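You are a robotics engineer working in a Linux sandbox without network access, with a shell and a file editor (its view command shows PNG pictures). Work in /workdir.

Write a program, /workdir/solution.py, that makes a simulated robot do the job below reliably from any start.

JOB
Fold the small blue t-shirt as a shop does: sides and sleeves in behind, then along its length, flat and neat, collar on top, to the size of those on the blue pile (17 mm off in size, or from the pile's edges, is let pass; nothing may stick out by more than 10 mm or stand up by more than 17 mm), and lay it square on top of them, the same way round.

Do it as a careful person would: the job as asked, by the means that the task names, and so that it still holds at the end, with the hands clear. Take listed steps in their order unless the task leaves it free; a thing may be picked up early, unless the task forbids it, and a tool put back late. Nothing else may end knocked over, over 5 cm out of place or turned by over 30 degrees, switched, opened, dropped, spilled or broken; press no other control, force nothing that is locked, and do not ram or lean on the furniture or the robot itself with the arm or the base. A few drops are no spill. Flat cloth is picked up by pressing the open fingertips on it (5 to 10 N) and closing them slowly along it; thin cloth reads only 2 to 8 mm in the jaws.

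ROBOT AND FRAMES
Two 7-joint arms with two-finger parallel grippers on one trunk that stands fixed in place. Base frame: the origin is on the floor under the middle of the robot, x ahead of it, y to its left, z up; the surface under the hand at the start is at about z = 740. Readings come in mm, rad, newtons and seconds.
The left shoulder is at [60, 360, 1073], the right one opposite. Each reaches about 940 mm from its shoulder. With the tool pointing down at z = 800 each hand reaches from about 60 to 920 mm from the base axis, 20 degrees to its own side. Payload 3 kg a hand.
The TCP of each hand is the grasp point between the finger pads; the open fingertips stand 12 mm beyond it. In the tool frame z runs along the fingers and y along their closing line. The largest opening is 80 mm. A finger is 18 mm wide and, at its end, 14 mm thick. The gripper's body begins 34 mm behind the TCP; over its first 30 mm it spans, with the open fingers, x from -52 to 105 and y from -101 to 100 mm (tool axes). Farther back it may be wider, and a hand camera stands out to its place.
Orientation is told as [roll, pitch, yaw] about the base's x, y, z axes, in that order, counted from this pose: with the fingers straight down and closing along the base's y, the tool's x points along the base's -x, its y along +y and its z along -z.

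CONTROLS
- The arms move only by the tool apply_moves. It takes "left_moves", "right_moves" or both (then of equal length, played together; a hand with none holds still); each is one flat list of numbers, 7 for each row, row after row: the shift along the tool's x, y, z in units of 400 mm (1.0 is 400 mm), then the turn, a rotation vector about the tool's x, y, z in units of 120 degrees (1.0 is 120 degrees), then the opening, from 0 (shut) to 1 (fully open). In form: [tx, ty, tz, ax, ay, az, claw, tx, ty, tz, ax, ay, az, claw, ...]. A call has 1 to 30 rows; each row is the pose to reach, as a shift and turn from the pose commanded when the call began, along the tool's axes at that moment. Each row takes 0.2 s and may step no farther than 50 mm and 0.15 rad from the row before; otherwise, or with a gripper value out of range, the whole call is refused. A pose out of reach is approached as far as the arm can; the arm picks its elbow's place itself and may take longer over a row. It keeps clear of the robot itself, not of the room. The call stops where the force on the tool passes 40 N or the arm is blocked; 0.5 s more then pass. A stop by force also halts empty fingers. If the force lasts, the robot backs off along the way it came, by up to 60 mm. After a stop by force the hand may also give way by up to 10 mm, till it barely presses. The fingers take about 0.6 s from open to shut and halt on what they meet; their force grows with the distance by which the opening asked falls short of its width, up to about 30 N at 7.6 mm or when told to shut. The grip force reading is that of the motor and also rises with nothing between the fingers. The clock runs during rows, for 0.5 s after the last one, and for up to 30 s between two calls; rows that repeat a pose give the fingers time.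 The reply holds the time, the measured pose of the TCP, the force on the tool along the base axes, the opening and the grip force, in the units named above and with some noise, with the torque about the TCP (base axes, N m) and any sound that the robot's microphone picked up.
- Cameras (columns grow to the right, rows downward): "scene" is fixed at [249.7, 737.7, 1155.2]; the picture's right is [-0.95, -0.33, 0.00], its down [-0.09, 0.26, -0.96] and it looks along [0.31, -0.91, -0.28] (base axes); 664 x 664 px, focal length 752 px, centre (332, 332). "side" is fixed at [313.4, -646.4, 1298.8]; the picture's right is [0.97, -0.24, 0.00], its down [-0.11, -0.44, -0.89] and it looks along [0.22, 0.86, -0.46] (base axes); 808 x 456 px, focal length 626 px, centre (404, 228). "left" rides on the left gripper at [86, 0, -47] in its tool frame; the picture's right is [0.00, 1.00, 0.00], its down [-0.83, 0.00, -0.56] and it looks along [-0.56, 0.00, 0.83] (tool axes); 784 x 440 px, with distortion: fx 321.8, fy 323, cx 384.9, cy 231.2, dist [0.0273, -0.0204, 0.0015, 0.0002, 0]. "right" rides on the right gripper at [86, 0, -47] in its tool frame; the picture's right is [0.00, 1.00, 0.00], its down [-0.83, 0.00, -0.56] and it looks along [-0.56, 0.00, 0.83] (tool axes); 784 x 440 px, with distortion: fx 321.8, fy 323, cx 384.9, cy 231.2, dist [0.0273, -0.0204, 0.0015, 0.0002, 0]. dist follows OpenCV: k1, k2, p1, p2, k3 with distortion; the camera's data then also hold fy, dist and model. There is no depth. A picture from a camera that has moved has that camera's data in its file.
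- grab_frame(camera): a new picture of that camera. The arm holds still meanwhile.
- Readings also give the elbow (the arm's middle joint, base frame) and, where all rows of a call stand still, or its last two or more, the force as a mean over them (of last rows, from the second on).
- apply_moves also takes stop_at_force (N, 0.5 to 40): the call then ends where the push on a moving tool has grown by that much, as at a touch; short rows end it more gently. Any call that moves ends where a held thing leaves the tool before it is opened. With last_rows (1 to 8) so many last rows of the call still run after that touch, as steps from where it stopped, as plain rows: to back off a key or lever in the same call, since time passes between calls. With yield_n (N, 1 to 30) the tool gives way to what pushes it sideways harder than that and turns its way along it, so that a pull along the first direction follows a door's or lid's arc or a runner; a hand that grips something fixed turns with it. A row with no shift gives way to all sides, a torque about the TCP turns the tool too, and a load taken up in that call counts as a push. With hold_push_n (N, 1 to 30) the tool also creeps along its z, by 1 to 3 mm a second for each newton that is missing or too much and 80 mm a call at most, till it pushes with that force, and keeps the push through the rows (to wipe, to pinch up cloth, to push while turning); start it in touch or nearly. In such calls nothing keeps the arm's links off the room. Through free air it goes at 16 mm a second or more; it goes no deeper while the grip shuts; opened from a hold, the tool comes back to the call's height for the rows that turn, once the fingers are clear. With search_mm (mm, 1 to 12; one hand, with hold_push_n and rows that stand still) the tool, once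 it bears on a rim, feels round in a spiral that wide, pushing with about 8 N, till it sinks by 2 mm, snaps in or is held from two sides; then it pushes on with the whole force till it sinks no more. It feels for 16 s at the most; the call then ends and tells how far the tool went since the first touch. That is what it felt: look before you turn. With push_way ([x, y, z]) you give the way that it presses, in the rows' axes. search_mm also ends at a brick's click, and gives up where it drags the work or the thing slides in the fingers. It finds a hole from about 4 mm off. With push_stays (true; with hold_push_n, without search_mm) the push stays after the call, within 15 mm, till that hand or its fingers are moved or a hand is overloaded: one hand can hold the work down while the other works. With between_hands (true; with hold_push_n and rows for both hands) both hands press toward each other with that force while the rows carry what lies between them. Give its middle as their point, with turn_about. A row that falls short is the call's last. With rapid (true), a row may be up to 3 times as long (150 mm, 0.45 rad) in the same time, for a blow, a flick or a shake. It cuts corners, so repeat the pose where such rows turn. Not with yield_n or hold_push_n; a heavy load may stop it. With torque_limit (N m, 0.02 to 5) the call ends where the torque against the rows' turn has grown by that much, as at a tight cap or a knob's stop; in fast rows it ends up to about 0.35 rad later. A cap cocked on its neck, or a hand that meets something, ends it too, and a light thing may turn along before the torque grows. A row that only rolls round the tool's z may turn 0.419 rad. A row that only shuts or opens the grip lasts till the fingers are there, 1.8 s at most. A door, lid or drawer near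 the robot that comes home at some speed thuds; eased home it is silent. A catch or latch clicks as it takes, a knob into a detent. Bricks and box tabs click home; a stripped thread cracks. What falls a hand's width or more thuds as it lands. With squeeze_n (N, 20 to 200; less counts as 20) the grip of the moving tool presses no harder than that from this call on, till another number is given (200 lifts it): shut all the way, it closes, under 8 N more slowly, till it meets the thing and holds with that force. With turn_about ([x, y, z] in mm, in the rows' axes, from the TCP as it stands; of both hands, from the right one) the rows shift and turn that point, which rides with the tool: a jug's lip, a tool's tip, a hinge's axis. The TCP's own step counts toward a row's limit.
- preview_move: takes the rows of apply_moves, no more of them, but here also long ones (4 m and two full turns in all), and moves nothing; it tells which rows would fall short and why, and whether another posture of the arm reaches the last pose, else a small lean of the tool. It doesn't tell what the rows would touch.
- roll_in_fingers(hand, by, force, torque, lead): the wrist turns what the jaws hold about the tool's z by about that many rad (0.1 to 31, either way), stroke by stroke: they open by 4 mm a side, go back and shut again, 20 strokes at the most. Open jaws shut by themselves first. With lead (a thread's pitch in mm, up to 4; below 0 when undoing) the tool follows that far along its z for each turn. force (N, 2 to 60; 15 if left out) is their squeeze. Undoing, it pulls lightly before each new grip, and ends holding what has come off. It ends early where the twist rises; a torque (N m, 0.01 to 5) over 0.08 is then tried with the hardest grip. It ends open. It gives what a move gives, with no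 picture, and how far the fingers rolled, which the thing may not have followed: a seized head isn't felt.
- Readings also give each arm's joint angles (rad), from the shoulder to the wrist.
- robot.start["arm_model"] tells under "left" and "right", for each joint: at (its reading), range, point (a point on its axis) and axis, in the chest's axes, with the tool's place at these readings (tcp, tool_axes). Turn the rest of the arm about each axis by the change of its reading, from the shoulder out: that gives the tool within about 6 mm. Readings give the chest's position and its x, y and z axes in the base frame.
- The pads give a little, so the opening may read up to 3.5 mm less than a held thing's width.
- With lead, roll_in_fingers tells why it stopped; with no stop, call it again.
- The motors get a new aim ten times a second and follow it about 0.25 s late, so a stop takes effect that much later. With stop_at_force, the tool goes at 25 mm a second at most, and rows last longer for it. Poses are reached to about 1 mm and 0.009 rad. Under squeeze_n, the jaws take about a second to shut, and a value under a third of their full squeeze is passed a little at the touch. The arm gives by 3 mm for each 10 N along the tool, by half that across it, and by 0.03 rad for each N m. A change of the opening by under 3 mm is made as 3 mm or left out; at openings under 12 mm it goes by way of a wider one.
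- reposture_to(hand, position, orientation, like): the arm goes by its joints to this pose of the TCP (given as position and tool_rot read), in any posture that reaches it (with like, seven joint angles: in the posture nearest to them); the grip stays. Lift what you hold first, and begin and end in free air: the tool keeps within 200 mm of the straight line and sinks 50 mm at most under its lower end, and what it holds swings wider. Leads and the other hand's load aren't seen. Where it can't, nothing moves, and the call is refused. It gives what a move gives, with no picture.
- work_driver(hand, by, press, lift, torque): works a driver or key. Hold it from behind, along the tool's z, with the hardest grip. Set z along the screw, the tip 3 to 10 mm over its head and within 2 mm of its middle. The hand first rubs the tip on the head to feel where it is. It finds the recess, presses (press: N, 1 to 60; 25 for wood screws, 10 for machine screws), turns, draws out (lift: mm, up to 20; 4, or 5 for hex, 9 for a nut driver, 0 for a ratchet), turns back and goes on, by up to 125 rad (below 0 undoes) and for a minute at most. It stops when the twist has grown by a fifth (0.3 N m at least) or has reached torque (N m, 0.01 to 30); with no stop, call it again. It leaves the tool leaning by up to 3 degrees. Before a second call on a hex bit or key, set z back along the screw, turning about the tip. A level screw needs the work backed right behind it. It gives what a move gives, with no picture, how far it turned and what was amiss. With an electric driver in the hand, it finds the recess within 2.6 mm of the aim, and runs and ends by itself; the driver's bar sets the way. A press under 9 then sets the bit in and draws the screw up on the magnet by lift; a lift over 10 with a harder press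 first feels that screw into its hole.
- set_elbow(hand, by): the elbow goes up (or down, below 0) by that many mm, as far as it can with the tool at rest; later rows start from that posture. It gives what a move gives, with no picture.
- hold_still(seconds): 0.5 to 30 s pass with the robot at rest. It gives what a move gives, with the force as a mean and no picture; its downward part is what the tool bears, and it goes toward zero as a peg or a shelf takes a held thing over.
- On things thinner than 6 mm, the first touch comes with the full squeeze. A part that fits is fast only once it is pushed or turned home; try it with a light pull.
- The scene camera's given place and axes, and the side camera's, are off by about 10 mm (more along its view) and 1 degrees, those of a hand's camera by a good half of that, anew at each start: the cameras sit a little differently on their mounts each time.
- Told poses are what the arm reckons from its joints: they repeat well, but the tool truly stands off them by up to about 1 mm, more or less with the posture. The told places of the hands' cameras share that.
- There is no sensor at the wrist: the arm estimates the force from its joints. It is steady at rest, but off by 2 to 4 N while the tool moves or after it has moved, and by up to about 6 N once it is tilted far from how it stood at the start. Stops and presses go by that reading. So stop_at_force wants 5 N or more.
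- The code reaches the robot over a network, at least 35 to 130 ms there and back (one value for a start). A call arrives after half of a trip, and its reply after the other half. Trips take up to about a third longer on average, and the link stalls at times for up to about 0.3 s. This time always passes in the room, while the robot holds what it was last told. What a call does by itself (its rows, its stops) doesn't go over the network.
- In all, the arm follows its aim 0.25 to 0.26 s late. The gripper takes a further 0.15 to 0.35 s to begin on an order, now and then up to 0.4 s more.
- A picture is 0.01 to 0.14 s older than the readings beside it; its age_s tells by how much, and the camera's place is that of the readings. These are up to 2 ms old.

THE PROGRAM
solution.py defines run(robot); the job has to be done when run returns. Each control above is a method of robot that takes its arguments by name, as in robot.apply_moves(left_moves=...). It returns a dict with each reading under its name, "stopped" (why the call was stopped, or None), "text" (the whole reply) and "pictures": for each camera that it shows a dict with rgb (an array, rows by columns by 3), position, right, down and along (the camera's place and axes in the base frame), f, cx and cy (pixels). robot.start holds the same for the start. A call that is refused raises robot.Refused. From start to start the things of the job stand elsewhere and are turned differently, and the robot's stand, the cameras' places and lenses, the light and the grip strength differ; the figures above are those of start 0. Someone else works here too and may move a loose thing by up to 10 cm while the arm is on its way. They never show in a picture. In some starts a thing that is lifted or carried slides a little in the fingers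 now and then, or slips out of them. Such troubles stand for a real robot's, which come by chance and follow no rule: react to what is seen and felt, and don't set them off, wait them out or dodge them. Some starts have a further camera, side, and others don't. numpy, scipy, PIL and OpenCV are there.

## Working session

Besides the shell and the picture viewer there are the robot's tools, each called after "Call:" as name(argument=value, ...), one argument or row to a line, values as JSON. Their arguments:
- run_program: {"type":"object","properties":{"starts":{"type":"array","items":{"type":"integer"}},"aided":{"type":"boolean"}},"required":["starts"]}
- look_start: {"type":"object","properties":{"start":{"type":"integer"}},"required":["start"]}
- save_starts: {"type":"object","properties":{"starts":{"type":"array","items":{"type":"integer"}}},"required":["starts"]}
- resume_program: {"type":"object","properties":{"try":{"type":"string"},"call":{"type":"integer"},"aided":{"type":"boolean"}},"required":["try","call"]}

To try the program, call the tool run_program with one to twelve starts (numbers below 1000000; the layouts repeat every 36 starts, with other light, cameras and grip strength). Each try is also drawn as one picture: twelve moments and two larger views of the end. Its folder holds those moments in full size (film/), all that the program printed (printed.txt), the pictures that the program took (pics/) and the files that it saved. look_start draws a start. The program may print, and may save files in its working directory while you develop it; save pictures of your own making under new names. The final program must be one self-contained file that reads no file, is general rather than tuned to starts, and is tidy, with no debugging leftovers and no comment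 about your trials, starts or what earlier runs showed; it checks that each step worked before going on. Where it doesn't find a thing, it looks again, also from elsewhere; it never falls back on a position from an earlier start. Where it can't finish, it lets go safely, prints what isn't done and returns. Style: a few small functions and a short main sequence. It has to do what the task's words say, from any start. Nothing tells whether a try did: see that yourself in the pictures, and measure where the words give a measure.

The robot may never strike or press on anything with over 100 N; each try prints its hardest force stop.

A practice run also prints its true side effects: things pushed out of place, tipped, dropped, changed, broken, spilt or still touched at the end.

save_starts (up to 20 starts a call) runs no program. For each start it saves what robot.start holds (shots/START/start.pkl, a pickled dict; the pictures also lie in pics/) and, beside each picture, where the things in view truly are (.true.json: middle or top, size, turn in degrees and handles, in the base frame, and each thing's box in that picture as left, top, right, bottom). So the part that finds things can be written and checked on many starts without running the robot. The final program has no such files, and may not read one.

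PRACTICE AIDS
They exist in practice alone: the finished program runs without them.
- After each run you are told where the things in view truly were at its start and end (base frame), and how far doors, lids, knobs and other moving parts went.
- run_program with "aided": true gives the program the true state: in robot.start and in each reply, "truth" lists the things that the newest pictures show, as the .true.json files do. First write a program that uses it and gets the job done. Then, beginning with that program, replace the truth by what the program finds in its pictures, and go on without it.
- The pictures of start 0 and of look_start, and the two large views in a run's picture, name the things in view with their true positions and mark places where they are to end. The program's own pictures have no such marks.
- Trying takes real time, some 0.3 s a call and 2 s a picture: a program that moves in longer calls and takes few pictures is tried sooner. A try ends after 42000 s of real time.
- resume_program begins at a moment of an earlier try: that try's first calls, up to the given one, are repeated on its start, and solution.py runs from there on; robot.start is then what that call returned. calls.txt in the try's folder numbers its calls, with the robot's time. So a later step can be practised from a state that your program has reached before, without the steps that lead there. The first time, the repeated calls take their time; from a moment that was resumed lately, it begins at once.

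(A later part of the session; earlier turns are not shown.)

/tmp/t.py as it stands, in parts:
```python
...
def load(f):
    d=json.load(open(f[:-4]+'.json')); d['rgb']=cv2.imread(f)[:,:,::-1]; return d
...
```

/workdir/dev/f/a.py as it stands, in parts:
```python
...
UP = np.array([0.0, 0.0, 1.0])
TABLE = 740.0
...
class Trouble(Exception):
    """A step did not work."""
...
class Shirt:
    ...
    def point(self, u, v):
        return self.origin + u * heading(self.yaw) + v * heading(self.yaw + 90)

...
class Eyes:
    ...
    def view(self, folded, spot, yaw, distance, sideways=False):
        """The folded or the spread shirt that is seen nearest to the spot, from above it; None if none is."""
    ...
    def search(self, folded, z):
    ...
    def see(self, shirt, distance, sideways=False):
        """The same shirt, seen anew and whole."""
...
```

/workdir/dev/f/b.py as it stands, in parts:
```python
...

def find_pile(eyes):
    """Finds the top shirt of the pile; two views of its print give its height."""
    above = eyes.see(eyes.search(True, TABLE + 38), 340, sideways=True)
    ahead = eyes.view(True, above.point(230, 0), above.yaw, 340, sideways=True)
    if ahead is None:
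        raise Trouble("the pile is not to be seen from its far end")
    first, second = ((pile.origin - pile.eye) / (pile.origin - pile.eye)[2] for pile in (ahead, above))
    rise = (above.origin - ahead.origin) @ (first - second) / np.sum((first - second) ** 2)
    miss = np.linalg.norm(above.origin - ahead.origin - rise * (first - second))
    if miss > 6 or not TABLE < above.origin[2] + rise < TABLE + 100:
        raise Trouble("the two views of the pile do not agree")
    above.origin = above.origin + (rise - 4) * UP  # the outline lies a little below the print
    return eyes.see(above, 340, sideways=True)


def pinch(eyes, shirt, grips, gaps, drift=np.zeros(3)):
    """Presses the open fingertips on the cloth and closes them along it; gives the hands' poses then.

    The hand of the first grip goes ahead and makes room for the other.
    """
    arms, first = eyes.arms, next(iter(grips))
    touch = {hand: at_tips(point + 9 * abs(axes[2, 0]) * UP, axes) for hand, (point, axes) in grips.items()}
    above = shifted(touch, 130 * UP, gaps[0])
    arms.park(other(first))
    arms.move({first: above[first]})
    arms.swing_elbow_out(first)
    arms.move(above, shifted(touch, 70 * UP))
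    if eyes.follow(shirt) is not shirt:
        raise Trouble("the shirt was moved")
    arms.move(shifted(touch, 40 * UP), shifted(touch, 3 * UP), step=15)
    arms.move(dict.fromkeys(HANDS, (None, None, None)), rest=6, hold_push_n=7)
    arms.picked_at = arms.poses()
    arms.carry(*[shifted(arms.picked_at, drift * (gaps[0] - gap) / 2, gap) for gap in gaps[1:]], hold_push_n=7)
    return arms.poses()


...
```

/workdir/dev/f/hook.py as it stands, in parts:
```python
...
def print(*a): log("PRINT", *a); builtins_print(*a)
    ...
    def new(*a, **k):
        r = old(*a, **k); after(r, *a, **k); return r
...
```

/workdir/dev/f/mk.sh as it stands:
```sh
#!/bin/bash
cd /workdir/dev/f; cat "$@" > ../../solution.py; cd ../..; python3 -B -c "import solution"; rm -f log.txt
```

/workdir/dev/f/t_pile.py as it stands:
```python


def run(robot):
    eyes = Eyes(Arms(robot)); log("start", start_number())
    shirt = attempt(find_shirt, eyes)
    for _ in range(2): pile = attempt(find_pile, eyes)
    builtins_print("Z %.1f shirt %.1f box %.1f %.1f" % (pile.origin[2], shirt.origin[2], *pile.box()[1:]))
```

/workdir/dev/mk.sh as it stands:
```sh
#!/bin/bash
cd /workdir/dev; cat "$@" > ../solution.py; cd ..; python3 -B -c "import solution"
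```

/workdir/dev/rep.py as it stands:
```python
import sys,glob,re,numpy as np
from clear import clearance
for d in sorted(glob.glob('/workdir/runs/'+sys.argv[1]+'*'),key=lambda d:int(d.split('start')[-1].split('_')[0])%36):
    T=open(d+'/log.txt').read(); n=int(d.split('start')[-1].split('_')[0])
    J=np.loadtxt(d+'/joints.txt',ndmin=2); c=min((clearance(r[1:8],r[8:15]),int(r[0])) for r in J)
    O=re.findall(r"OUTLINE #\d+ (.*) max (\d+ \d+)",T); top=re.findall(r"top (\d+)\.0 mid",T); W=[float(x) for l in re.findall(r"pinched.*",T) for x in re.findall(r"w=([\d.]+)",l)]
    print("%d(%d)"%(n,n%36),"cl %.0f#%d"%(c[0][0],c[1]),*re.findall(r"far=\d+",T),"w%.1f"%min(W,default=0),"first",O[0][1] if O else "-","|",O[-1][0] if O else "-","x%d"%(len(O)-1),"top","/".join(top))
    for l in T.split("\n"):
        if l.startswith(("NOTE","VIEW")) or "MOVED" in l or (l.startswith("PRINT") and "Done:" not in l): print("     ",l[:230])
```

```bash
cd /workdir; for s in 576 583 584 594 655; do grep -E "calib|SEE|PILEZ|VIEW" runs/025_start$s/log.txt | cut -c1-130; done; ls runs/025_start583/pics | tail -12; grep -h calib runs/02[1-4]*/log.txt | awk '{print $2,$5,$11}' | tr -d '],' | paste - - | tr '\n' ';'
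```

```text
calib right [1.2, 0.1, -4.8, -0.8, 0.1, -0.4] [611.5, 25.9, 744.2]
calib left [-4.5, -6.1, 7.1, -0.2, -0.1, -0.5] [611.3, 23.4, 745.6]
SEE #44 o=[ 379. -428.  778.] yaw=24.3 u=[-61 153] v=[-91 86] L [81. 83. 84. 84. 86.] R [86. 86. 88. 90. 90.]
SEE #50 o=[ 377. -428.  765.] yaw=24.0 u=[-64 159] v=[-94 89] L [83. 85. 87. 89. 89.] R [89. 90. 92. 94. 92.]
PILEZ 765.2
SEE #56 o=[ 379. -428.  778.] yaw=24.1 u=[-61 153] v=[-90 86] L [81. 83. 85. 85. 86.] R [86. 87. 89. 90. 89.]
SEE #62 o=[ 377. -428.  765.] yaw=24.0 u=[-64 159] v=[-94 90] L [83. 86. 88. 88. 89.] R [89. 90. 92. 93. 93.]
PILEZ 765.0
calib right [1.8, 1.5, -12.2, 0.3, 0.1, 0.1] [590.4, 62.5, 743.5]
calib left [-1.2, -0.0, -14.1, -0.0, 0.5, 0.1] [592.0, 61.4, 745.4]
SEE #44 o=[ 342. -424.  778.] yaw=-2.7 u=[-61 153] v=[-90 86] L [80. 83. 84. 84. 85.] R [85. 86. 88. 90. 89.]
SEE #50 o=[ 341. -423.  766.] yaw=-2.8 u=[-63 158] v=[-93 89] L [83. 85. 88. 88. 89.] R [89. 90. 92. 93. 92.]
PILEZ 766.0
SEE #56 o=[ 342. -424.  778.] yaw=-2.7 u=[-62 153] v=[-90 86] L [80. 83. 84. 85. 85.] R [85. 86. 88. 90. 89.]
SEE #62 o=[ 340. -423.  765.] yaw=-2.7 u=[-64 159] v=[-94 89] L [83. 86. 87. 89. 89.] R [89. 90. 91. 94. 93.]
PILEZ 764.5
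calib right [-3.4, 3.5, 0.8, -0.4, -0.2, -0.2] [578.2, 54.3, 743.7]
calib left [0.9, -7.9, -15.7, -0.4, -0.1, 0.8] [577.4, 52.2, 745.9]
SEE #44 o=[ 425. -485.  778.] yaw=16.0 u=[-63 155] v=[-92 87] L [82. 85. 86. 86. 86.] R [86. 88. 90. 91. 91.]
SEE #50 o=[ 424. -485.  773.] yaw=15.9 u=[-64 157] v=[-93 88] L [83. 85. 87. 87. 88.] R [87. 89. 91. 92. 91.]
PILEZ 773.0
SEE #56 o=[ 426. -485.  778.] yaw=15.5 u=[-63 154] v=[-91 88] L [82. 84. 86. 86. 87.] R [86. 88. 89. 91. 90.]
SEE #62 o=[ 425. -485.  774.] yaw=15.8 u=[-63 156] v=[-93 88] L [83. 85. 87. 87. 88.] R [87. 88. 90. 92. 91.]
PILEZ 774.0
calib right [4.5, -2.0, 7.0, -0.1, -0.4, 0.4] [610.3, 51.6, 743.9]
calib left [3.8, 2.6, 3.4, -0.3, 0.2, -0.4] [607.6, 50.2, 746.3]
SEE #44 o=[ 414. -311.  778.] yaw=-14.5 u=[-62 153] v=[-91 87] L [81. 83. 84. 85. 86.] R [85. 87. 89. 90. 90.]
SEE #50 o=[ 414. -311.  772.] yaw=-14.4 u=[-63 156] v=[-93 87] L [82. 85. 86. 86. 87.] R [87. 88. 90. 92. 92.]
PILEZ 772.4
SEE #56 o=[ 415. -311.  778.] yaw=-14.5 u=[-62 153] v=[-91 86] L [81. 84. 84. 85. 85.] R [85. 87. 89. 90. 89.]
SEE #62 o=[ 414. -311.  773.] yaw=-14.4 u=[-63 156] v=[-93 87] L [82. 84. 86. 86. 87.] R [87. 88. 91. 92. 91.]
PILEZ 772.9
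calib right [-1.6, 1.0, 2.5, 0.1, 0.1, -0.8] [593.1, 61.0, 744.1]
calib left [-0.0, -5.3, -2.7, -0.2, -0.4, 0.4] [591.4, 62.9, 746.9]
SEE #44 o=[ 345. -425.  778.] yaw=-2.8 u=[-62 154] v=[-90 86] L [80. 83. 84. 85. 86.] R [86. 87. 88. 90. 89.]
SEE #50 o=[ 344. -425.  773.] yaw=-2.5 u=[-62 156] v=[-92 87] L [81. 84. 85. 86. 87.] R [87. 89. 90. 92. 91.]
PILEZ 773.0
SEE #56 o=[ 345. -425.  778.] yaw=-2.7 u=[-61 154] v=[-90 86] L [81. 83. 84. 85. 86.] R [85. 87. 88. 90. 90.]
SEE #62 o=[ 344. -425.  773.] yaw=-2.7 u=[-62 155] v=[-92 87] L [81. 84. 85. 87. 87.] R [87. 88. 90. 92. 91.]
PILEZ 773.4
058_right.json
058_right.png
062_right.json
062_right.png
065_right.json
065_right.png
069_right.json
069_right.png
073_right.json
073_right.png
076_right.json
076_right.png
right -6.7 744.1	left 6.4 745.6;right 16.7 743.9	left -4.2 745.2;right -7.5 743.7	left -1.5 745.8;right -5.3 744.0	left -7.8 745.6;right 9.7 744.0	left 18.9 745.7;right 12.5 745.0	left -2.8 745.4;right -0.1 743.9	left 10.5 746.0;right 7.4 743.5	left -7.4 746.0;right -9.9 743.6	left 7.3 746.0;right 6.4 743.5	left -7.3 745.2;right 4.6 743.6	left -5.1 745.6;right -1.7 744.5	left 1.9 746.3;right -4.5 743.8	left 6.8 746.2;right 0.4 744.1	left 7.8 745.2;right -8.2 743.5	left 9.7 746.1;right -12.5 743.4	left -13.6 745.3;right 1.0 743.5	left -15.7 745.6;right -4.5 743.6	left -8.6 746.0;right -6.5 744.0	left -13.5 744.6;right 0.5 742.3	left 3.4 745.4;right -9.0 743.9	left 6.2 745.4;right 10.4 742.8	left -13.7 745.8;right 1.2 743.6	left 5.9 745.6;right 7.2 743.9	left 3.3 746.3;right 4.2 743.3	left -1.0 745.6;right 5.4 744.5	left -1.5 745.2;right -1.1 744.1	left -5.9 745.6;right -3.0 743.6	left 0.0 746.3;right 3.6 744.3	left 6.9 745.4;right 4.3 743.8	left 2.3 745.8;right 2.5 743.8	left 0.3 745.8;right -3.3 744.4	left -2.5 746.2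;right -2.0 744.3	left 5.0 746.2;right 4.9 743.6	left 10.9 745.7;right 5.0 743.9	left -0.2 745.7;right -0.3 743.5	left 0.1 745.7;right 2.2 743.8	left 5.1 745.5;right -11.3 743.7	left 3.7 746.2;right -1.8 743.5	left -2.9 744.6;right 8.3 743.8	left -12.4 745.5;right -12.5 744.3	left -10.2 745.5;right 2.8 743.9	left -2.9 747.2;right -3.3 744.0	left -8.9 746.0;right 8.7 744.6	left 4.3 746.2;right -1.5 744.0	left -0.3 747.5;right -0.7 744.5	left -10.1 746.6;right -15.6 743.2	left -4.5 745.1;right 11.1 744.3	left -4.4 746.2;
```

```bash
cd /workdir; ls runs/025_start583/pics | grep png | tail -12 | tr '\n' ' '; python3 - <<'E'
from PIL import Image
import glob,json
W=Image.new('RGB',(1568,880))
for j,s in enumerate((583,655)):
    f=sorted(glob.glob(f'runs/025_start{s}/pics/*right.png'))[-3:-1]
    for i,x in enumerate(f):
        W.paste(Image.open(x),(784*i,440*j)); print(x,json.load(open(x[:-3]+'json')))
W.save('dev/m.png')
E
```

```text
038_left.png 041_left.png 043_left.png 047_right.png 051_right.png 054_right.png 058_right.png 062_right.png 065_right.png 069_right.png 073_right.png 076_right.png runs/025_start583/pics/069_right.png {'position': [384.8, -440.0, 1116.5], 'right': [-0.9969, 0.0794, -0.0031], 'down': [0.0752, 0.9565, 0.2817], 'along': [0.0253, 0.2806, -0.9595], 'f': 321.8, 'cx': 384.9, 'cy': 231.2, 'fy': 323.0, 'dist': [0.0273, -0.0204, 0.0015, 0.0002, 0], 'model': 'radial', 'age_s': 0.031}
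runs/025_start583/pics/073_right.png {'position': [570.5, -455.1, 1116.5], 'right': [-0.9989, 0.0468, 0.0053], 'down': [0.0464, 0.9596, 0.2774], 'along': [0.0079, 0.2774, -0.9607], 'f': 321.8, 'cx': 384.9, 'cy': 231.2, 'fy': 323.0, 'dist': [0.0273, -0.0204, 0.0015, 0.0002, 0], 'model': 'radial', 'age_s': 0.043}
runs/025_start655/pics/069_right.png {'position': [391.5, -444.7, 1118.0], 'right': [-0.9978, 0.0663, -0.0013], 'down': [0.0634, 0.9595, 0.2746], 'along': [0.0195, 0.2739, -0.9616], 'f': 321.8, 'cx': 384.9, 'cy': 231.2, 'fy': 323.0, 'dist': [0.0273, -0.0204, 0.0015, 0.0002, 0], 'model': 'radial', 'age_s': 0.028}
runs/025_start655/pics/073_right.png {'position': [574.0, -459.1, 1117.2], 'right': [-0.9988, 0.0481, -0.0035], 'down': [0.0452, 0.9589, 0.28], 'along': [0.0168, 0.2795, -0.96], 'f': 321.8, 'cx': 384.9, 'cy': 231.2, 'fy': 323.0, 'dist': [0.0273, -0.0204, 0.0015, 0.0002, 0], 'model': 'radial', 'age_s': 0.031}
```

View /workdir/dev/m.png

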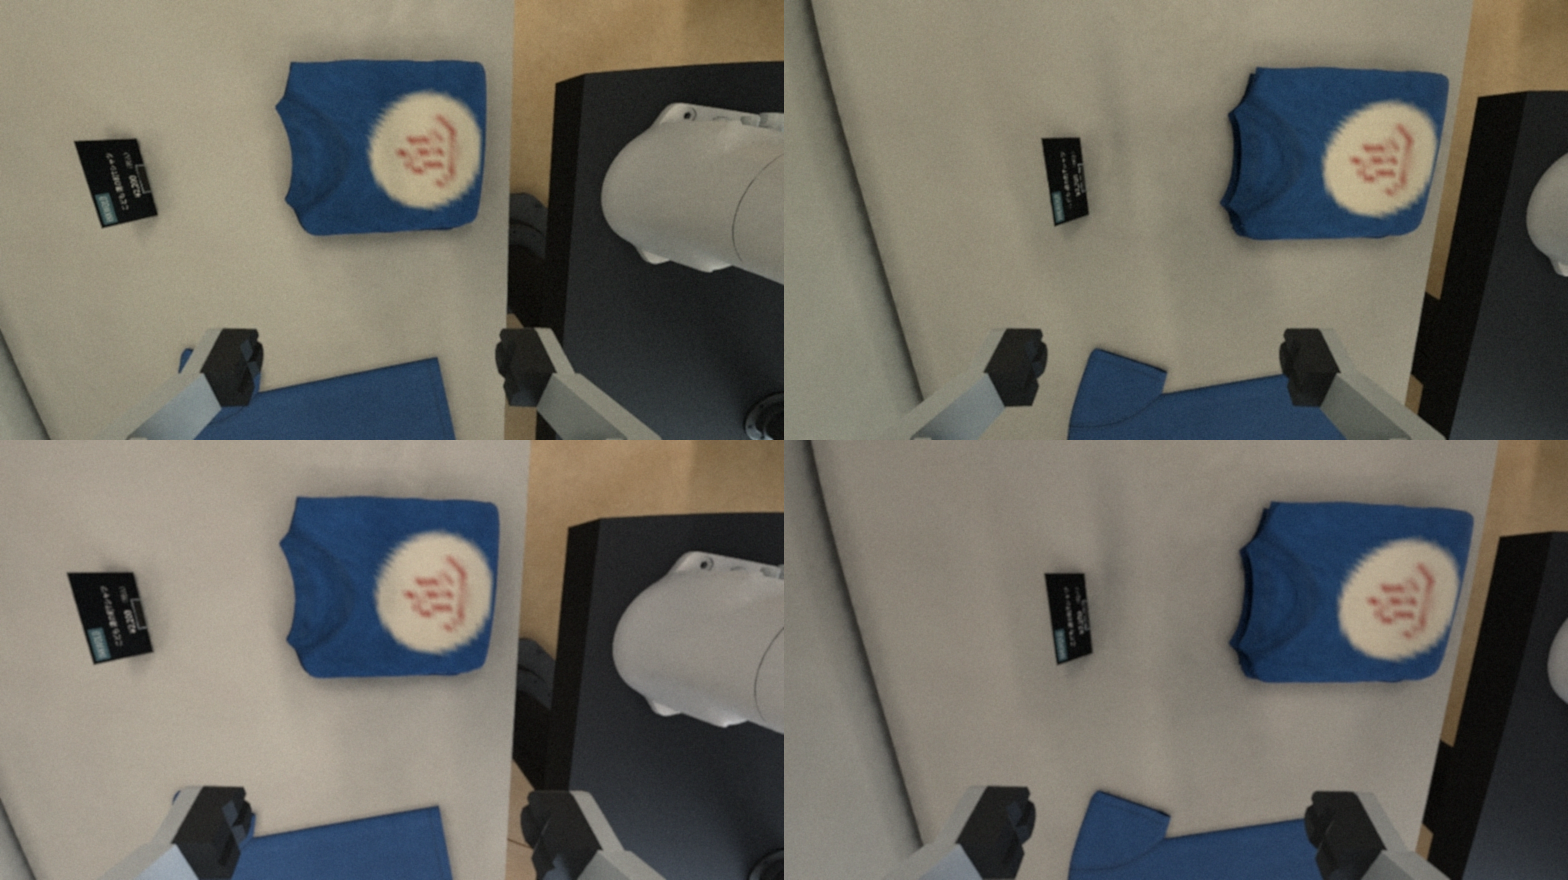

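```bash
cd /workdir/dev/f; python3 - <<'E'
b=open('b.py').read()
old=b[b.index('def find_pile'):b.index('def pinch')]
new='''def find_pile(eyes):
    """Finds the top shirt of the pile; views of its print from either side give its height."""
    pile = eyes.search(True, TABLE + 38)
    views = [eyes.view(True, pile.point(20, v), pile.yaw, 430, sideways=True) for v in (90, -90)]
    if None in views:
        raise Trouble("the pile is not to be seen from both sides")
    first, second = ((view.origin - view.eye) / (view.origin - view.eye)[2] for view in views)
    apart, parallax = views[1].origin - views[0].origin, first - second
    rise = apart @ parallax / (parallax @ parallax)
    if np.linalg.norm(apart - rise * parallax) > 8 or not TABLE < pile.origin[2] + rise < TABLE + 100:
        raise Trouble("the two views of the pile do not agree")
    pile.origin = pile.origin + (rise - 4) * UP  # the outline lies a little below the print
    return eyes.see(pile, 340, sideways=True)


'''
b=b.replace(old,new)
open('b.py','w').write(b)
E
./mk.sh a.py b.py hook.py t_pile.py
```

```text
(no output)
```

Call:
run_program(
  starts=[576,583,585,594,654,662],
  aided=true,
)

```text
start 576: the program ran to its end; ended at 84 s after 62 calls; force stops 0; side effects: none; picture: runs/026_start576/film.png
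truly, at the start (base frame, mm): small blue t-shirt middle [561.0, 7.0, 742.0], its own corners (two of the hem, then the upper outer ends) [[288.0, 90.0, 742.0], [395.0, -225.0, 742.0], [751.0, -195.0, 743.0], [588.0, 283.0, 743.0]], the middle of its top edge [753.0, 73.0, 742.0], 100% lying open; folded blue t-shirt middle [423.0, -412.0, 771.0], turned -66.0 degrees; folded blue t-shirt middle [430.0, -405.0, 750.0], turned -69.0 degrees; price card middle [682.0, -420.0, 769.0], turned -90.0 degrees; card holder middle [684.0, -420.0, 760.0], turned -90.0 degrees
truly, at the end (base frame, mm): small blue t-shirt middle [561.0, 7.0, 742.0], its own corners (two of the hem, then the upper outer ends) [[288.0, 90.0, 742.0], [395.0, -225.0, 742.0], [751.0, -195.0, 743.0], [588.0, 283.0, 743.0]], the middle of its top edge [753.0, 73.0, 742.0], 100% lying open; folded blue t-shirt middle [423.0, -412.0, 771.0], turned -66.0 degrees; folded blue t-shirt middle [430.0, -405.0, 750.0], turned -69.0 degrees; price card middle [682.0, -420.0, 769.0], turned -90.0 degrees; card holder middle [684.0, -420.0, 760.0], turned -90.0 degrees
Z 775.1 shirt 746.0 box 215.1 174.5

start 583: the program ran to its end; ended at 84 s after 62 calls; force stops 0; side effects: none; picture: runs/026_start583/film.png
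truly, at the start (base frame, mm): small blue t-shirt middle [539.0, 54.0, 742.0], its own corners (two of the hem, then the upper outer ends) [[285.0, 184.0, 742.0], [335.0, -145.0, 742.0], [690.0, -178.0, 743.0], [615.0, 321.0, 743.0]], the middle of its top edge [740.0, 84.0, 742.0], 100% lying open; price card middle [682.0, -420.0, 769.0], turned -90.0 degrees; card holder middle [684.0, -420.0, 760.0], turned -90.0 degrees; folded blue t-shirt middle [390.0, -429.0, 771.0], turned -93.0 degrees; folded blue t-shirt middle [400.0, -429.0, 750.0], turned -96.0 degrees
truly, at the end (base frame, mm): small blue t-shirt middle [539.0, 54.0, 742.0], its own corners (two of the hem, then the upper outer ends) [[285.0, 184.0, 742.0], [335.0, -145.0, 742.0], [690.0, -178.0, 743.0], [615.0, 321.0, 743.0]], the middle of its top edge [740.0, 84.0, 742.0], 100% lying open; folded blue t-shirt middle [390.0, -429.0, 771.0], turned -93.0 degrees; folded blue t-shirt middle [400.0, -429.0, 750.0], turned -96.0 degrees; price card middle [682.0, -420.0, 769.0], turned -90.0 degrees; card holder middle [684.0, -420.0, 760.0], turned -90.0 degrees
Z 774.5 shirt 745.5 box 215.6 174.6

start 585: the program ran to its end; ended at 77 s after 58 calls; force stops 0; side effects: none; picture: runs/026_start585/film.png
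truly, at the start (base frame, mm): small blue t-shirt middle [593.0, -65.0, 742.0], its own corners (two of the hem, then the upper outer ends) [[338.0, 62.0, 742.0], [391.0, -266.0, 742.0], [745.0, -295.0, 742.0], [666.0, 202.0, 742.0]], the middle of its top edge [793.0, -33.0, 742.0], 100% lying open; folded blue t-shirt middle [494.0, -485.0, 771.0], turned -80.0 degrees; folded blue t-shirt middle [505.0, -473.0, 750.0], turned -83.0 degrees; price card middle [732.0, -470.0, 769.0], turned -90.0 degrees; card holder middle [734.0, -470.0, 760.0], turned -90.0 degrees
truly, at the end (base frame, mm): small blue t-shirt middle [593.0, -65.0, 742.0], its own corners (two of the hem, then the upper outer ends) [[338.0, 62.0, 742.0], [391.0, -266.0, 742.0], [745.0, -295.0, 742.0], [666.0, 202.0, 742.0]], the middle of its top edge [793.0, -33.0, 742.0], 100% lying open; folded blue t-shirt middle [494.0, -485.0, 771.0], turned -80.0 degrees; folded blue t-shirt middle [505.0, -473.0, 750.0], turned -83.0 degrees; price card middle [732.0, -470.0, 769.0], turned -90.0 degrees; card holder middle [734.0, -470.0, 760.0], turned -90.0 degrees
Z 773.6 shirt 745.4 box 219.6 177.7

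start 594: the program ran to its end; ended at 79 s after 62 calls; force stops 0; side effects: none; picture: runs/026_start594/film.png
truly, at the start (base frame, mm): small blue t-shirt middle [556.0, 42.0, 742.0], its own corners (two of the hem, then the upper outer ends) [[300.0, 167.0, 742.0], [356.0, -161.0, 742.0], [712.0, -187.0, 743.0], [627.0, 310.0, 743.0]], the middle of its top edge [756.0, 77.0, 742.0], 100% lying open; folded blue t-shirt middle [458.0, -326.0, 771.0], turned -105.0 degrees; folded blue t-shirt middle [468.0, -326.0, 750.0], turned -108.0 degrees; price card middle [682.0, -370.0, 769.0], turned -90.0 degrees; card holder middle [684.0, -370.0, 760.0], turned -90.0 degrees
truly, at the end (base frame, mm): small blue t-shirt middle [556.0, 42.0, 742.0], its own corners (two of the hem, then the upper outer ends) [[300.0, 167.0, 742.0], [356.0, -161.0, 742.0], [712.0, -187.0, 743.0], [627.0, 310.0, 743.0]], the middle of its top edge [756.0, 77.0, 742.0], 100% lying open; folded blue t-shirt middle [458.0, -326.0, 771.0], turned -105.0 degrees; folded blue t-shirt middle [468.0, -326.0, 750.0], turned -108.0 degrees; price card middle [682.0, -370.0, 769.0], turned -90.0 degrees; card holder middle [684.0, -370.0, 760.0], turned -90.0 degrees
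Z 775.4 shirt 747.0 box 215.7 174.6

start 654: the program ran to its end; ended at 86 s after 64 calls; force stops 0; side effects: none; picture: runs/026_start654/film.png
truly, at the start (base frame, mm): small blue t-shirt middle [515.0, -31.0, 742.0], its own corners (two of the hem, then the upper outer ends) [[276.0, 125.0, 742.0], [291.0, -207.0, 742.0], [641.0, -277.0, 743.0], [618.0, 227.0, 743.0]], the middle of its top edge [718.0, -21.0, 742.0], 100% lying open; price card middle [682.0, -420.0, 769.0], turned -90.0 degrees; card holder middle [684.0, -420.0, 760.0], turned -90.0 degrees; folded blue t-shirt middle [386.0, -425.0, 771.0], turned -87.0 degrees; folded blue t-shirt middle [397.0, -419.0, 750.0], turned -89.0 degrees
truly, at the end (base frame, mm): small blue t-shirt middle [515.0, -31.0, 742.0], its own corners (two of the hem, then the upper outer ends) [[276.0, 125.0, 742.0], [291.0, -207.0, 742.0], [641.0, -277.0, 743.0], [618.0, 227.0, 743.0]], the middle of its top edge [718.0, -21.0, 742.0], 100% lying open; folded blue t-shirt middle [386.0, -425.0, 771.0], turned -87.0 degrees; folded blue t-shirt middle [397.0, -419.0, 750.0], turned -89.0 degrees; price card middle [682.0, -420.0, 769.0], turned -90.0 degrees; card holder middle [684.0, -420.0, 760.0], turned -90.0 degrees
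Z 775.0 shirt 745.3 box 217.0 175.2

start 662: the program ran to its end; ended at 81 s after 60 calls; force stops 0; side effects: none; picture: runs/026_start662/film.png
truly, at the start (base frame, mm): small blue t-shirt middle [577.0, -82.0, 742.0], its own corners (two of the hem, then the upper outer ends) [[338.0, 72.0, 742.0], [354.0, -260.0, 742.0], [704.0, -329.0, 743.0], [679.0, 175.0, 743.0]], the middle of its top edge [780.0, -72.0, 742.0], 100% lying open; folded blue t-shirt middle [497.0, -461.0, 771.0], turned -107.0 degrees; folded blue t-shirt middle [507.0, -460.0, 750.0], turned -109.0 degrees; price card middle [732.0, -470.0, 769.0], turned -90.0 degrees; card holder middle [734.0, -470.0, 760.0], turned -90.0 degrees
truly, at the end (base frame, mm): small blue t-shirt middle [577.0, -82.0, 742.0], its own corners (two of the hem, then the upper outer ends) [[338.0, 72.0, 742.0], [354.0, -260.0, 742.0], [704.0, -329.0, 743.0], [679.0, 175.0, 743.0]], the middle of its top edge [780.0, -72.0, 742.0], 100% lying open; folded blue t-shirt middle [497.0, -461.0, 771.0], turned -107.0 degrees; folded blue t-shirt middle [507.0, -460.0, 750.0], turned -109.0 degrees; price card middle [732.0, -470.0, 769.0], turned -90.0 degrees; card holder middle [734.0, -470.0, 760.0], turned -90.0 degrees
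Z 774.8 shirt 746.1 box 218.2 176.5
```

```bash
cd /workdir; for s in runs/026*; do echo $s $(grep -E "PILEZ|VIEW|PRINT" $s/log.txt | cut -c1-60); done
```

```text
runs/026_start576 VIEW #44 cut [ 366. -326. 778.] 430 PILEZ 774.8 VIEW #56 cut [ 367. -325. 778.] 430 PILEZ 775.1
runs/026_start583 VIEW #44 cut [ 377. -326. 778.] 430 PILEZ 775.0 PILEZ 774.5
runs/026_start585 VIEW #40 cut [ 455. -399. 778.] 430 PILEZ 773.6 VIEW #52 cut [ 455. -399. 778.] 430 PILEZ 773.6
runs/026_start594 VIEW #44 cut [ 457. -229. 778.] 430 PILEZ 774.8 VIEW #56 cut [ 456. -229. 778.] 430 PILEZ 775.4
runs/026_start654 VIEW #46 cut [ 354. -337. 778.] 430 PILEZ 775.3 PILEZ 775.0
runs/026_start662 PILEZ 774.6 PILEZ 774.8
```

```bash
cd /workdir/dev/f; grep -h "^PILE " ../../runs/021*/log.txt | awk '{print $4,$5,$7}' | tr '\n' ';'; sed -i 's/(rise - 4) \* UP/(rise - 5) * UP/' b.py; ./mk.sh a.py b.py hook.py; sed -n 8,26p b.py
```

```text
774.7] 174.8 216.7;773.3] 176.5 218.2;774.2] 176.7 218.7;774.5] 174.3 216.5;774.3] 175.9 216.7;774.5] 176.8 217.8;774.6] 175.4 217.8;774.3] 176.2 218.3;770.6] 176.1 217.9;775.2] 174.2 214.8;773.7] 177.5 219.1;774.8] 174.9 217.3;    return eyes.search(False, spot[2])


def find_pile(eyes):
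    """Finds the top shirt of the pile; views of its print from either side give its height."""
    pile = eyes.search(True, TABLE + 38)
    views = [eyes.view(True, pile.point(20, v), pile.yaw, 430, sideways=True) for v in (90, -90)]
    if None in views:
        raise Trouble("the pile is not to be seen from both sides")
    first, second = ((view.origin - view.eye) / (view.origin - view.eye)[2] for view in views)
    apart, parallax = views[1].origin - views[0].origin, first - second
    rise = apart @ parallax / (parallax @ parallax)
    if np.linalg.norm(apart - rise * parallax) > 8 or not TABLE < pile.origin[2] + rise < TABLE + 100:
        raise Trouble("the two views of the pile do not agree")
    pile.origin = pile.origin + (rise - 5) * UP  # the outline lies a little below the print
    return eyes.see(pile, 340, sideways=True)


def pinch(eyes, shirt, grips, gaps, drift=np.zeros(3)):
```

Call:
run_program(
  starts=[684,685,687,689,690,691,692,693,696,698,701,702],
  aided=true,
)

```text
start 684: the program ran to its end; ended at 266 s after 139 calls; force stops 0; side effects: none; picture: runs/027_start684/film.png
truly, at the start (base frame, mm): small blue t-shirt middle [561.0, 7.0, 742.0], its own corners (two of the hem, then the upper outer ends) [[288.0, 90.0, 742.0], [395.0, -225.0, 742.0], [751.0, -195.0, 743.0], [588.0, 283.0, 743.0]], the middle of its top edge [753.0, 73.0, 742.0], 100% lying open; folded blue t-shirt middle [423.0, -412.0, 771.0], turned -66.0 degrees; folded blue t-shirt middle [430.0, -405.0, 750.0], turned -69.0 degrees; price card middle [682.0, -420.0, 769.0], turned -90.0 degrees; card holder middle [684.0, -420.0, 760.0], turned -90.0 degrees
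truly, at the end (base frame, mm): small blue t-shirt middle [413.0, -413.0, 794.0], its own corners (two of the hem, then the upper outer ends) [[488.0, -359.0, 786.0], [512.0, -393.0, 789.0], [433.0, -356.0, 802.0], [449.0, -400.0, 786.0]], the middle of its top edge [518.0, -368.0, 783.0], 28% lying open; price card middle [682.0, -420.0, 769.0], turned -90.0 degrees; card holder middle [684.0, -420.0, 760.0], turned -90.0 degrees; folded blue t-shirt middle [423.0, -412.0, 771.0], turned -66.0 degrees; folded blue t-shirt middle [430.0, -405.0, 750.0], turned -69.0 degrees
Done: the shirt lies folded on the pile.

start 685: the program ran to its end; ended at 265 s after 144 calls; force stops 0; side effects: none; picture: runs/027_start685/film.png
truly, at the start (base frame, mm): small blue t-shirt middle [524.0, 143.0, 742.0], its own corners (two of the hem, then the upper outer ends) [[298.0, 317.0, 742.0], [287.0, -16.0, 742.0], [630.0, -113.0, 743.0], [647.0, 391.0, 743.0]], the middle of its top edge [727.0, 136.0, 742.0], 100% lying open; price card middle [682.0, -320.0, 769.0], turned -90.0 degrees; card holder middle [684.0, -320.0, 760.0], turned -90.0 degrees; folded blue t-shirt middle [473.0, -349.0, 771.0], turned -120.0 degrees; folded blue t-shirt middle [482.0, -346.0, 750.0], turned -122.0 degrees
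truly, at the end (base frame, mm): small blue t-shirt middle [469.0, -340.0, 794.0], its own corners (two of the hem, then the upper outer ends) [[550.0, -358.0, 794.0], [512.0, -385.0, 799.0], [528.0, -324.0, 804.0], [491.0, -360.0, 790.0]], the middle of its top edge [567.0, -394.0, 783.0], 28% lying open; price card middle [682.0, -320.0, 769.0], turned -90.0 degrees; folded blue t-shirt middle [473.0, -349.0, 771.0], turned -120.0 degrees; card holder middle [684.0, -320.0, 760.0], turned -90.0 degrees; folded blue t-shirt middle [482.0, -346.0, 750.0], turned -122.0 degrees
Done: the shirt lies folded on the pile.

start 687: the program ran to its end; ended at 295 s after 147 calls; force stops 0; side effects: none; picture: runs/027_start687/film.png
truly, at the start (base frame, mm): small blue t-shirt middle [521.0, 35.0, 742.0], its own corners (two of the hem, then the upper outer ends) [[293.0, 206.0, 742.0], [286.0, -127.0, 742.0], [631.0, -220.0, 743.0], [641.0, 285.0, 743.0]], the middle of its top edge [724.0, 31.0, 742.0], 100% lying open; price card middle [682.0, -370.0, 769.0], turned -90.0 degrees; card holder middle [684.0, -370.0, 760.0], turned -90.0 degrees; folded blue t-shirt middle [412.0, -348.0, 771.0], turned -110.0 degrees; folded blue t-shirt middle [421.0, -346.0, 750.0], turned -112.0 degrees
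truly, at the end (base frame, mm): small blue t-shirt middle [397.0, -345.0, 794.0], its own corners (two of the hem, then the upper outer ends) [[488.0, -363.0, 789.0], [480.0, -407.0, 788.0], [453.0, -318.0, 797.0], [426.0, -376.0, 791.0]], the middle of its top edge [498.0, -390.0, 783.0], 28% lying open; price card middle [682.0, -370.0, 769.0], turned -90.0 degrees; card holder middle [684.0, -370.0, 760.0], turned -90.0 degrees; folded blue t-shirt middle [412.0, -348.0, 771.0], turned -110.0 degrees; folded blue t-shirt middle [421.0, -346.0, 750.0], turned -112.0 degrees
Done: the shirt lies folded on the pile.

start 689: the program ran to its end; ended at 286 s after 145 calls; force stops 0; side effects: none; picture: runs/027_start689/film.png
truly, at the start (base frame, mm): small blue t-shirt middle [540.0, 3.0, 742.0], its own corners (two of the hem, then the upper outer ends) [[292.0, 143.0, 742.0], [328.0, -188.0, 742.0], [681.0, -236.0, 743.0], [627.0, 266.0, 743.0]], the middle of its top edge [742.0, 25.0, 742.0], 100% lying open; folded blue t-shirt middle [454.0, -376.0, 771.0], turned -81.0 degrees; folded blue t-shirt middle [465.0, -364.0, 750.0], turned -83.0 degrees; price card middle [682.0, -420.0, 769.0], turned -90.0 degrees; card holder middle [684.0, -420.0, 760.0], turned -90.0 degrees
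truly, at the end (base frame, mm): small blue t-shirt middle [435.0, -377.0, 792.0], its own corners (two of the hem, then the upper outer ends) [[525.0, -341.0, 790.0], [547.0, -404.0, 787.0], [468.0, -314.0, 797.0], [487.0, -384.0, 788.0]], the middle of its top edge [544.0, -354.0, 783.0], 28% lying open; price card middle [682.0, -420.0, 769.0], turned -90.0 degrees; card holder middle [684.0, -420.0, 760.0], turned -90.0 degrees; folded blue t-shirt middle [454.0, -377.0, 771.0], turned -81.0 degrees; folded blue t-shirt middle [465.0, -366.0, 750.0], turned -84.0 degrees
Done: the shirt lies folded on the pile.

start 690: the program ran to its end; ended at 288 s after 148 calls; force stops 0; side effects: none; picture: runs/027_start690/film.png
truly, at the start (base frame, mm): small blue t-shirt middle [515.0, -31.0, 742.0], its own corners (two of the hem, then the upper outer ends) [[276.0, 125.0, 742.0], [291.0, -207.0, 742.0], [641.0, -277.0, 743.0], [618.0, 227.0, 743.0]], the middle of its top edge [718.0, -21.0, 742.0], 100% lying open; price card middle [682.0, -420.0, 769.0], turned -90.0 degrees; card holder middle [684.0, -420.0, 760.0], turned -90.0 degrees; folded blue t-shirt middle [386.0, -425.0, 771.0], turned -87.0 degrees
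truly, at the end (base frame, mm): small blue t-shirt middle [370.0, -423.0, 794.0], its own corners (two of the hem, then the upper outer ends) [[452.0, -368.0, 788.0], [466.0, -463.0, 796.0], [418.0, -389.0, 804.0], [420.0, -443.0, 786.0]], the middle of its top edge [487.0, -414.0, 783.0], 28% lying open; price card middle [682.0, -420.0, 769.0], turned -90.0 degrees; card holder middle [684.0, -420.0, 760.0], turned -90.0 degrees; folded blue t-shirt middle [386.0, -425.0, 771.0], turned -87.0 degrees; folded blue t-shirt middle [397.0, -419.0, 750.0], turned -89.0 degrees
Done: the shirt lies folded on the pile.

start 691: the program ran to its end; ended at 287 s after 147 calls; force stops 0; side effects: none; picture: runs/027_start691/film.png
truly, at the start (base frame, mm): small blue t-shirt middle [539.0, 54.0, 742.0], its own corners (two of the hem, then the upper outer ends) [[285.0, 184.0, 742.0], [335.0, -145.0, 742.0], [690.0, -178.0, 743.0], [615.0, 321.0, 743.0]], the middle of its top edge [740.0, 85.0, 742.0], 100% lying open; price card middle [682.0, -420.0, 769.0], turned -90.0 degrees; folded blue t-shirt middle [390.0, -429.0, 771.0], turned -93.0 degrees; folded blue t-shirt middle [400.0, -429.0, 750.0], turned -96.0 degrees
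truly, at the end (base frame, mm): small blue t-shirt middle [377.0, -429.0, 794.0], its own corners (two of the hem, then the upper outer ends) [[471.0, -414.0, 786.0], [468.0, -495.0, 791.0], [429.0, -391.0, 797.0], [424.0, -419.0, 794.0]], the middle of its top edge [492.0, -429.0, 783.0], 28% lying open; price card middle [682.0, -420.0, 769.0], turned -90.0 degrees; card holder middle [684.0, -420.0, 760.0], turned -90.0 degrees; folded blue t-shirt middle [390.0, -429.0, 771.0], turned -93.0 degrees; folded blue t-shirt middle [400.0, -429.0, 750.0], turned -96.0 degrees
Done: the shirt lies folded on the pile.

start 692: the program ran to its end; ended at 282 s after 139 calls; force stops 0; side effects: none; picture: runs/027_start692/film.png
truly, at the start (base frame, mm): small blue t-shirt middle [525.0, 53.0, 742.0], its own corners (two of the hem, then the upper outer ends) [[292.0, 218.0, 742.0], [295.0, -115.0, 742.0], [642.0, -198.0, 743.0], [638.0, 307.0, 743.0]], the middle of its top edge [728.0, 55.0, 742.0], 100% lying open; price card middle [682.0, -420.0, 769.0], turned -90.0 degrees; card holder middle [684.0, -420.0, 760.0], turned -90.0 degrees; folded blue t-shirt middle [472.0, -475.0, 771.0], turned -75.0 degrees; folded blue t-shirt middle [482.0, -463.0, 750.0], turned -77.0 degrees
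truly, at the end (base frame, mm): small blue t-shirt middle [462.0, -476.0, 794.0], its own corners (two of the hem, then the upper outer ends) [[538.0, -460.0, 796.0], [572.0, -486.0, 790.0], [484.0, -414.0, 800.0], [496.0, -459.0, 789.0]], the middle of its top edge [572.0, -450.0, 783.0], 28% lying open; price card middle [682.0, -420.0, 769.0], turned -90.0 degrees; folded blue t-shirt middle [472.0, -475.0, 771.0], turned -75.0 degrees; card holder middle [684.0, -420.0, 760.0], turned -90.0 degrees; folded blue t-shirt middle [482.0, -463.0, 750.0], turned -77.0 degrees
Done: the shirt lies folded on the pile.

start 693: the program ran to its end; ended at 251 s after 138 calls; force stops 0; side effects: none; picture: runs/027_start693/film.png
truly, at the start (base frame, mm): small blue t-shirt middle [593.0, -65.0, 742.0], its own corners (two of the hem, then the upper outer ends) [[338.0, 62.0, 742.0], [391.0, -266.0, 742.0], [745.0, -294.0, 742.0], [666.0, 202.0, 742.0]], the middle of its top edge [793.0, -33.0, 742.0], 100% lying open; folded blue t-shirt middle [494.0, -484.0, 771.0], turned -80.0 degrees; folded blue t-shirt middle [505.0, -473.0, 750.0], turned -83.0 degrees; price card middle [732.0, -470.0, 769.0], turned -90.0 degrees; card holder middle [734.0, -470.0, 760.0], turned -90.0 degrees
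truly, at the end (base frame, mm): small blue t-shirt middle [482.0, -489.0, 793.0], its own corners (two of the hem, then the upper outer ends) [[576.0, -456.0, 792.0], [585.0, -510.0, 787.0], [514.0, -427.0, 796.0], [519.0, -498.0, 795.0]], the middle of its top edge [591.0, -474.0, 783.0], 27% lying open; folded blue t-shirt middle [494.0, -484.0, 771.0], turned -80.0 degrees; price card middle [732.0, -470.0, 769.0], turned -90.0 degrees; folded blue t-shirt middle [505.0, -473.0, 750.0], turned -83.0 degrees; card holder middle [734.0, -470.0, 760.0], turned -90.0 degrees
Done: the shirt lies folded on the pile.

start 696: the program ran to its end; ended at 268 s after 143 calls; force stops 0; side effects: none; picture: runs/027_start696/film.png
truly, at the start (base frame, mm): small blue t-shirt middle [519.0, 111.0, 742.0], its own corners (two of the hem, then the upper outer ends) [[264.0, 239.0, 742.0], [317.0, -90.0, 742.0], [672.0, -120.0, 742.0], [592.0, 378.0, 743.0]], the middle of its top edge [719.0, 143.0, 742.0], 100% lying open; price card middle [682.0, -320.0, 769.0], turned -90.0 degrees; card holder middle [684.0, -320.0, 760.0], turned -90.0 degrees; folded blue t-shirt middle [473.0, -371.0, 771.0], turned -99.0 degrees; folded blue t-shirt middle [483.0, -373.0, 750.0], turned -102.0 degrees
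truly, at the end (base frame, mm): small blue t-shirt middle [460.0, -370.0, 794.0], its own corners (two of the hem, then the upper outer ends) [[560.0, -376.0, 786.0], [550.0, -402.0, 786.0], [509.0, -325.0, 800.0], [495.0, -380.0, 791.0]], the middle of its top edge [568.0, -394.0, 783.0], 27% lying open; folded blue t-shirt middle [473.0, -371.0, 771.0], turned -99.0 degrees; price card middle [682.0, -320.0, 769.0], turned -90.0 degrees; folded blue t-shirt middle [483.0, -373.0, 750.0], turned -102.0 degrees; card holder middle [684.0, -320.0, 760.0], turned -90.0 degrees
Done: the shirt lies folded on the pile.

start 698: the program ran to its end; ended at 264 s after 157 calls; force stops 0; side effects: none; picture: runs/027_start698/film.png
truly, at the start (base frame, mm): small blue t-shirt middle [577.0, -82.0, 742.0], its own corners (two of the hem, then the upper outer ends) [[338.0, 72.0, 742.0], [354.0, -260.0, 742.0], [704.0, -329.0, 743.0], [679.0, 175.0, 743.0]], the middle of its top edge [780.0, -72.0, 742.0], 100% lying open; price card middle [732.0, -470.0, 769.0], turned -90.0 degrees; folded blue t-shirt middle [497.0, -461.0, 771.0], turned -107.0 degrees; card holder middle [734.0, -470.0, 760.0], turned -90.0 degrees; folded blue t-shirt middle [507.0, -460.0, 750.0], turned -109.0 degrees
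truly, at the end (base frame, mm): small blue t-shirt middle [553.0, -64.0, 761.0], its own corners (two of the hem, then the upper outer ends) [[646.0, -36.0, 750.0], [576.0, -136.0, 741.0], [586.0, -21.0, 761.0], [566.0, -70.0, 745.0]], the middle of its top edge [640.0, -82.0, 742.0], 20% lying open; folded blue t-shirt middle [497.0, -461.0, 771.0], turned -107.0 degrees; price card middle [732.0, -470.0, 769.0], turned -90.0 degrees; folded blue t-shirt middle [507.0, -460.0, 750.0], turned -109.0 degrees; card holder middle [734.0, -470.0, 760.0], turned -90.0 degrees
fold_onto: the pile does not stay in its place
fold_onto: the spread shirt is not to be seen
fold_onto: the spread shirt is not to be seen
Not done: the shirt does not lie neatly folded on the pile, as the spread shirt is not to be seen.

start 701: the program ran to its end; ended at 292 s after 144 calls; force stops 0; side effects: none; picture: runs/027_start701/film.png
truly, at the start (base frame, mm): small blue t-shirt middle [537.0, 48.0, 742.0], its own corners (two of the hem, then the upper outer ends) [[275.0, 160.0, 742.0], [347.0, -165.0, 742.0], [703.0, -174.0, 743.0], [595.0, 319.0, 743.0]], the middle of its top edge [735.0, 91.0, 742.0], 100% lying open; folded blue t-shirt middle [424.0, -377.0, 771.0], turned -68.0 degrees; folded blue t-shirt middle [432.0, -370.0, 750.0], turned -71.0 degrees; price card middle [682.0, -420.0, 769.0], turned -90.0 degrees; card holder middle [684.0, -420.0, 760.0], turned -90.0 degrees
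truly, at the end (base frame, mm): small blue t-shirt middle [410.0, -383.0, 793.0], its own corners (two of the hem, then the upper outer ends) [[489.0, -324.0, 790.0], [519.0, -390.0, 790.0], [435.0, -324.0, 804.0], [465.0, -382.0, 787.0]], the middle of its top edge [514.0, -341.0, 784.0], 28% lying open; price card middle [682.0, -420.0, 769.0], turned -90.0 degrees; card holder middle [684.0, -420.0, 760.0], turned -90.0 degrees; folded blue t-shirt middle [424.0, -377.0, 771.0], turned -68.0 degrees; folded blue t-shirt middle [432.0, -370.0, 750.0], turned -71.0 degrees
Done: the shirt lies folded on the pile.

start 702: the program ran to its end; ended at 266 s after 139 calls; force stops 0; side effects: none; picture: runs/027_start702/film.png
truly, at the start (base frame, mm): small blue t-shirt middle [556.0, 42.0, 742.0], its own corners (two of the hem, then the upper outer ends) [[300.0, 167.0, 742.0], [356.0, -161.0, 742.0], [712.0, -187.0, 743.0], [627.0, 310.0, 743.0]], the middle of its top edge [756.0, 77.0, 742.0], 100% lying open; price card middle [682.0, -370.0, 769.0], turned -90.0 degrees; card holder middle [684.0, -370.0, 760.0], turned -90.0 degrees; folded blue t-shirt middle [458.0, -326.0, 771.0], turned -105.0 degrees; folded blue t-shirt middle [468.0, -326.0, 750.0], turned -108.0 degrees
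truly, at the end (base frame, mm): small blue t-shirt middle [445.0, -320.0, 794.0], its own corners (two of the hem, then the upper outer ends) [[525.0, -328.0, 787.0], [529.0, -374.0, 786.0], [495.0, -276.0, 804.0], [484.0, -329.0, 794.0]], the middle of its top edge [553.0, -352.0, 783.0], 28% lying open; price card middle [682.0, -370.0, 769.0], turned -90.0 degrees; card holder middle [684.0, -370.0, 760.0], turned -90.0 degrees; folded blue t-shirt middle [458.0, -326.0, 771.0], turned -105.0 degrees; folded blue t-shirt middle [468.0, -326.0, 750.0], turned -108.0 degrees
Done: the shirt lies folded on the pile.
```

```bash
cd /workdir/dev; python3 rep.py 027 2>&1 | grep -v "VIEW" | cut -c1-160; grep -h FOLLOW ../runs/027*/log.txt | awk '{print $7/$5, $5, $7, $9, $11,$12,$13}' | sort -n | head -8; grep -E "FOLLOW|pinched" ../runs/027_start698/log.txt; ls ../runs/027_start698/pics | grep png | tail -22 | tr '\n' ' '; grep -n grab ../runs/027_start698/calls.txt | tail -16
```

```text
684(0) cl 47#114 far=235 w3.7 first 95 92 | L 91 91 92 95 92 R 86 87 90 90 90 near -114 far 117 x1 top 31/31
685(1) cl 34#106 far=235 w3.8 first 101 91 | L 89 92 96 95 92 R 85 85 89 90 90 near -112 far 119 x2 top 33/33/33
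687(3) cl 57#107 far=235 w3.8 first 91 106 | L 91 87 87 89 86 R 90 94 96 97 96 near -122 far 109 x2 top 30/30/30
689(5) cl 54#107 far=236 w3.5 first 102 94 | L 88 93 95 93 92 R 87 91 94 97 93 near -123 far 107 x2 top 28/28/28
690(6) cl 53#114 far=236 w3.8 first 102 99 | L 90 93 97 97 94 R 90 93 94 95 90 near -124 far 115 x2 top 29/33/33
691(7) cl 48#106 far=234 w4.0 first 90 101 | L 87 88 89 90 87 R 89 92 94 95 95 near -119 far 114 x2 top 30/33/32
692(8) cl 54#107 far=235 w3.2 first 90 95 | L 90 88 91 91 85 R 87 88 92 94 94 near -116 far 113 x1 top 29/29
693(9) cl 69#59 far=214 w3.2 first 89 99 | L 87 83 88 89 87 R 86 89 93 95 95 near -118 far 110 x2 top 28/28/28
696(12) cl 39#114 far=235 w3.4 first 90 100 | L 91 86 85 84 82 R 89 92 96 93 91 near -117 far 111 x2 top 30/31/31
698(14) cl 94#61 w3.2 first - | - x-1 top 
      FOLLOW #107 MOVED best 217 here 187 else 217 at 105 114 -6
      FOLLOW #110 MOVED best 168 here 37 else 168 at 114 60 12
      FOLLOW #113 MOVED best 226 here 6 else 226 at 69 108 20
      PRINT fold_onto: the pile does not stay in its place
      PRINT fold_onto: the spread shirt is not to be seen
      PRINT fold_onto: the spread shirt is not to be seen
      PRINT Not done: the shirt does not lie neatly folded on the pile, as the spread shirt is not to be seen.
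701(17) cl 44#107 far=234 w3.1 first 94 102 | L 89 87 92 96 93 R 89 90 94 94 96 near -119 far 109 x2 top 29/30/30
702(18) cl 56#107 far=235 w3.7 first 93 94 | L 93 89 90 93 88 R 89 88 92 93 93 near -119 far 111 x1 top 33/33
0.0265487 226 6 226 69 108 20
0.220238 168 37 168 114 60 12
0.861751 217 187 217 105 114 -6
1 200 200 138 0 0 2
1 325 325 203 0 0 0
1 365 365 221 0 0 2
1 392 392 228 0 0 -2
1 414 414 249 0 0 2
FOLLOW #57 same best 562 here 562 else 413 at -3 0 0
pinched  #60 t=88 rt=171 | l [363.  -6. 755.] w=3.2 | r [743.  17. 756.] w=4.3
FOLLOW #77 same best 623 here 623 else 459 at -3 0 0
pinched  #80 t=123 rt=437 | l [ 369. -117.  755.] w=4.7 | r [ 749. -101.  755.] w=4.0
FOLLOW #100 same best 536 here 536 else 443 at 0 0 0
pinched  #103 t=174 rt=970 | l [562. -13. 758.] w=7.6 | r [ 565. -102.  759.] w=8.3
FOLLOW #107 MOVED best 217 here 187 else 217 at 105 114 -6
FOLLOW #110 MOVED best 168 here 37 else 168 at 114 60 12
FOLLOW #113 MOVED best 226 here 6 else 226 at 69 108 20
111_right.png 115_right.png 121_left.png 122_right.png 129_left.png 130_right.png 132_left.png 133_right.png 136_left.png 137_right.png 147_right.png 150_right.png 153_right.png 157_right.png 160_left.png 164_right.png 168_right.png 171_right.png 175_right.png 178_right.png 181_left.png 185_right.png 109:109 182.3 s grab_frame
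110:110 182.4 s grab_frame
112:112 184.4 s grab_frame
113:113 184.5 s grab_frame
121:121 205.2 s grab_frame
124:124 209.3 s grab_frame
127:127 213.9 s grab_frame
130:130 217.4 s grab_frame
133:133 222.6 s grab_frame
136:136 228.9 s grab_frame
140:140 236.2 s grab_frame
143:143 240.5 s grab_frame
146:146 245.0 s grab_frame
149:149 248.6 s grab_frame
152:152 253.7 s grab_frame
155:155 259.9 s grab_frame
```

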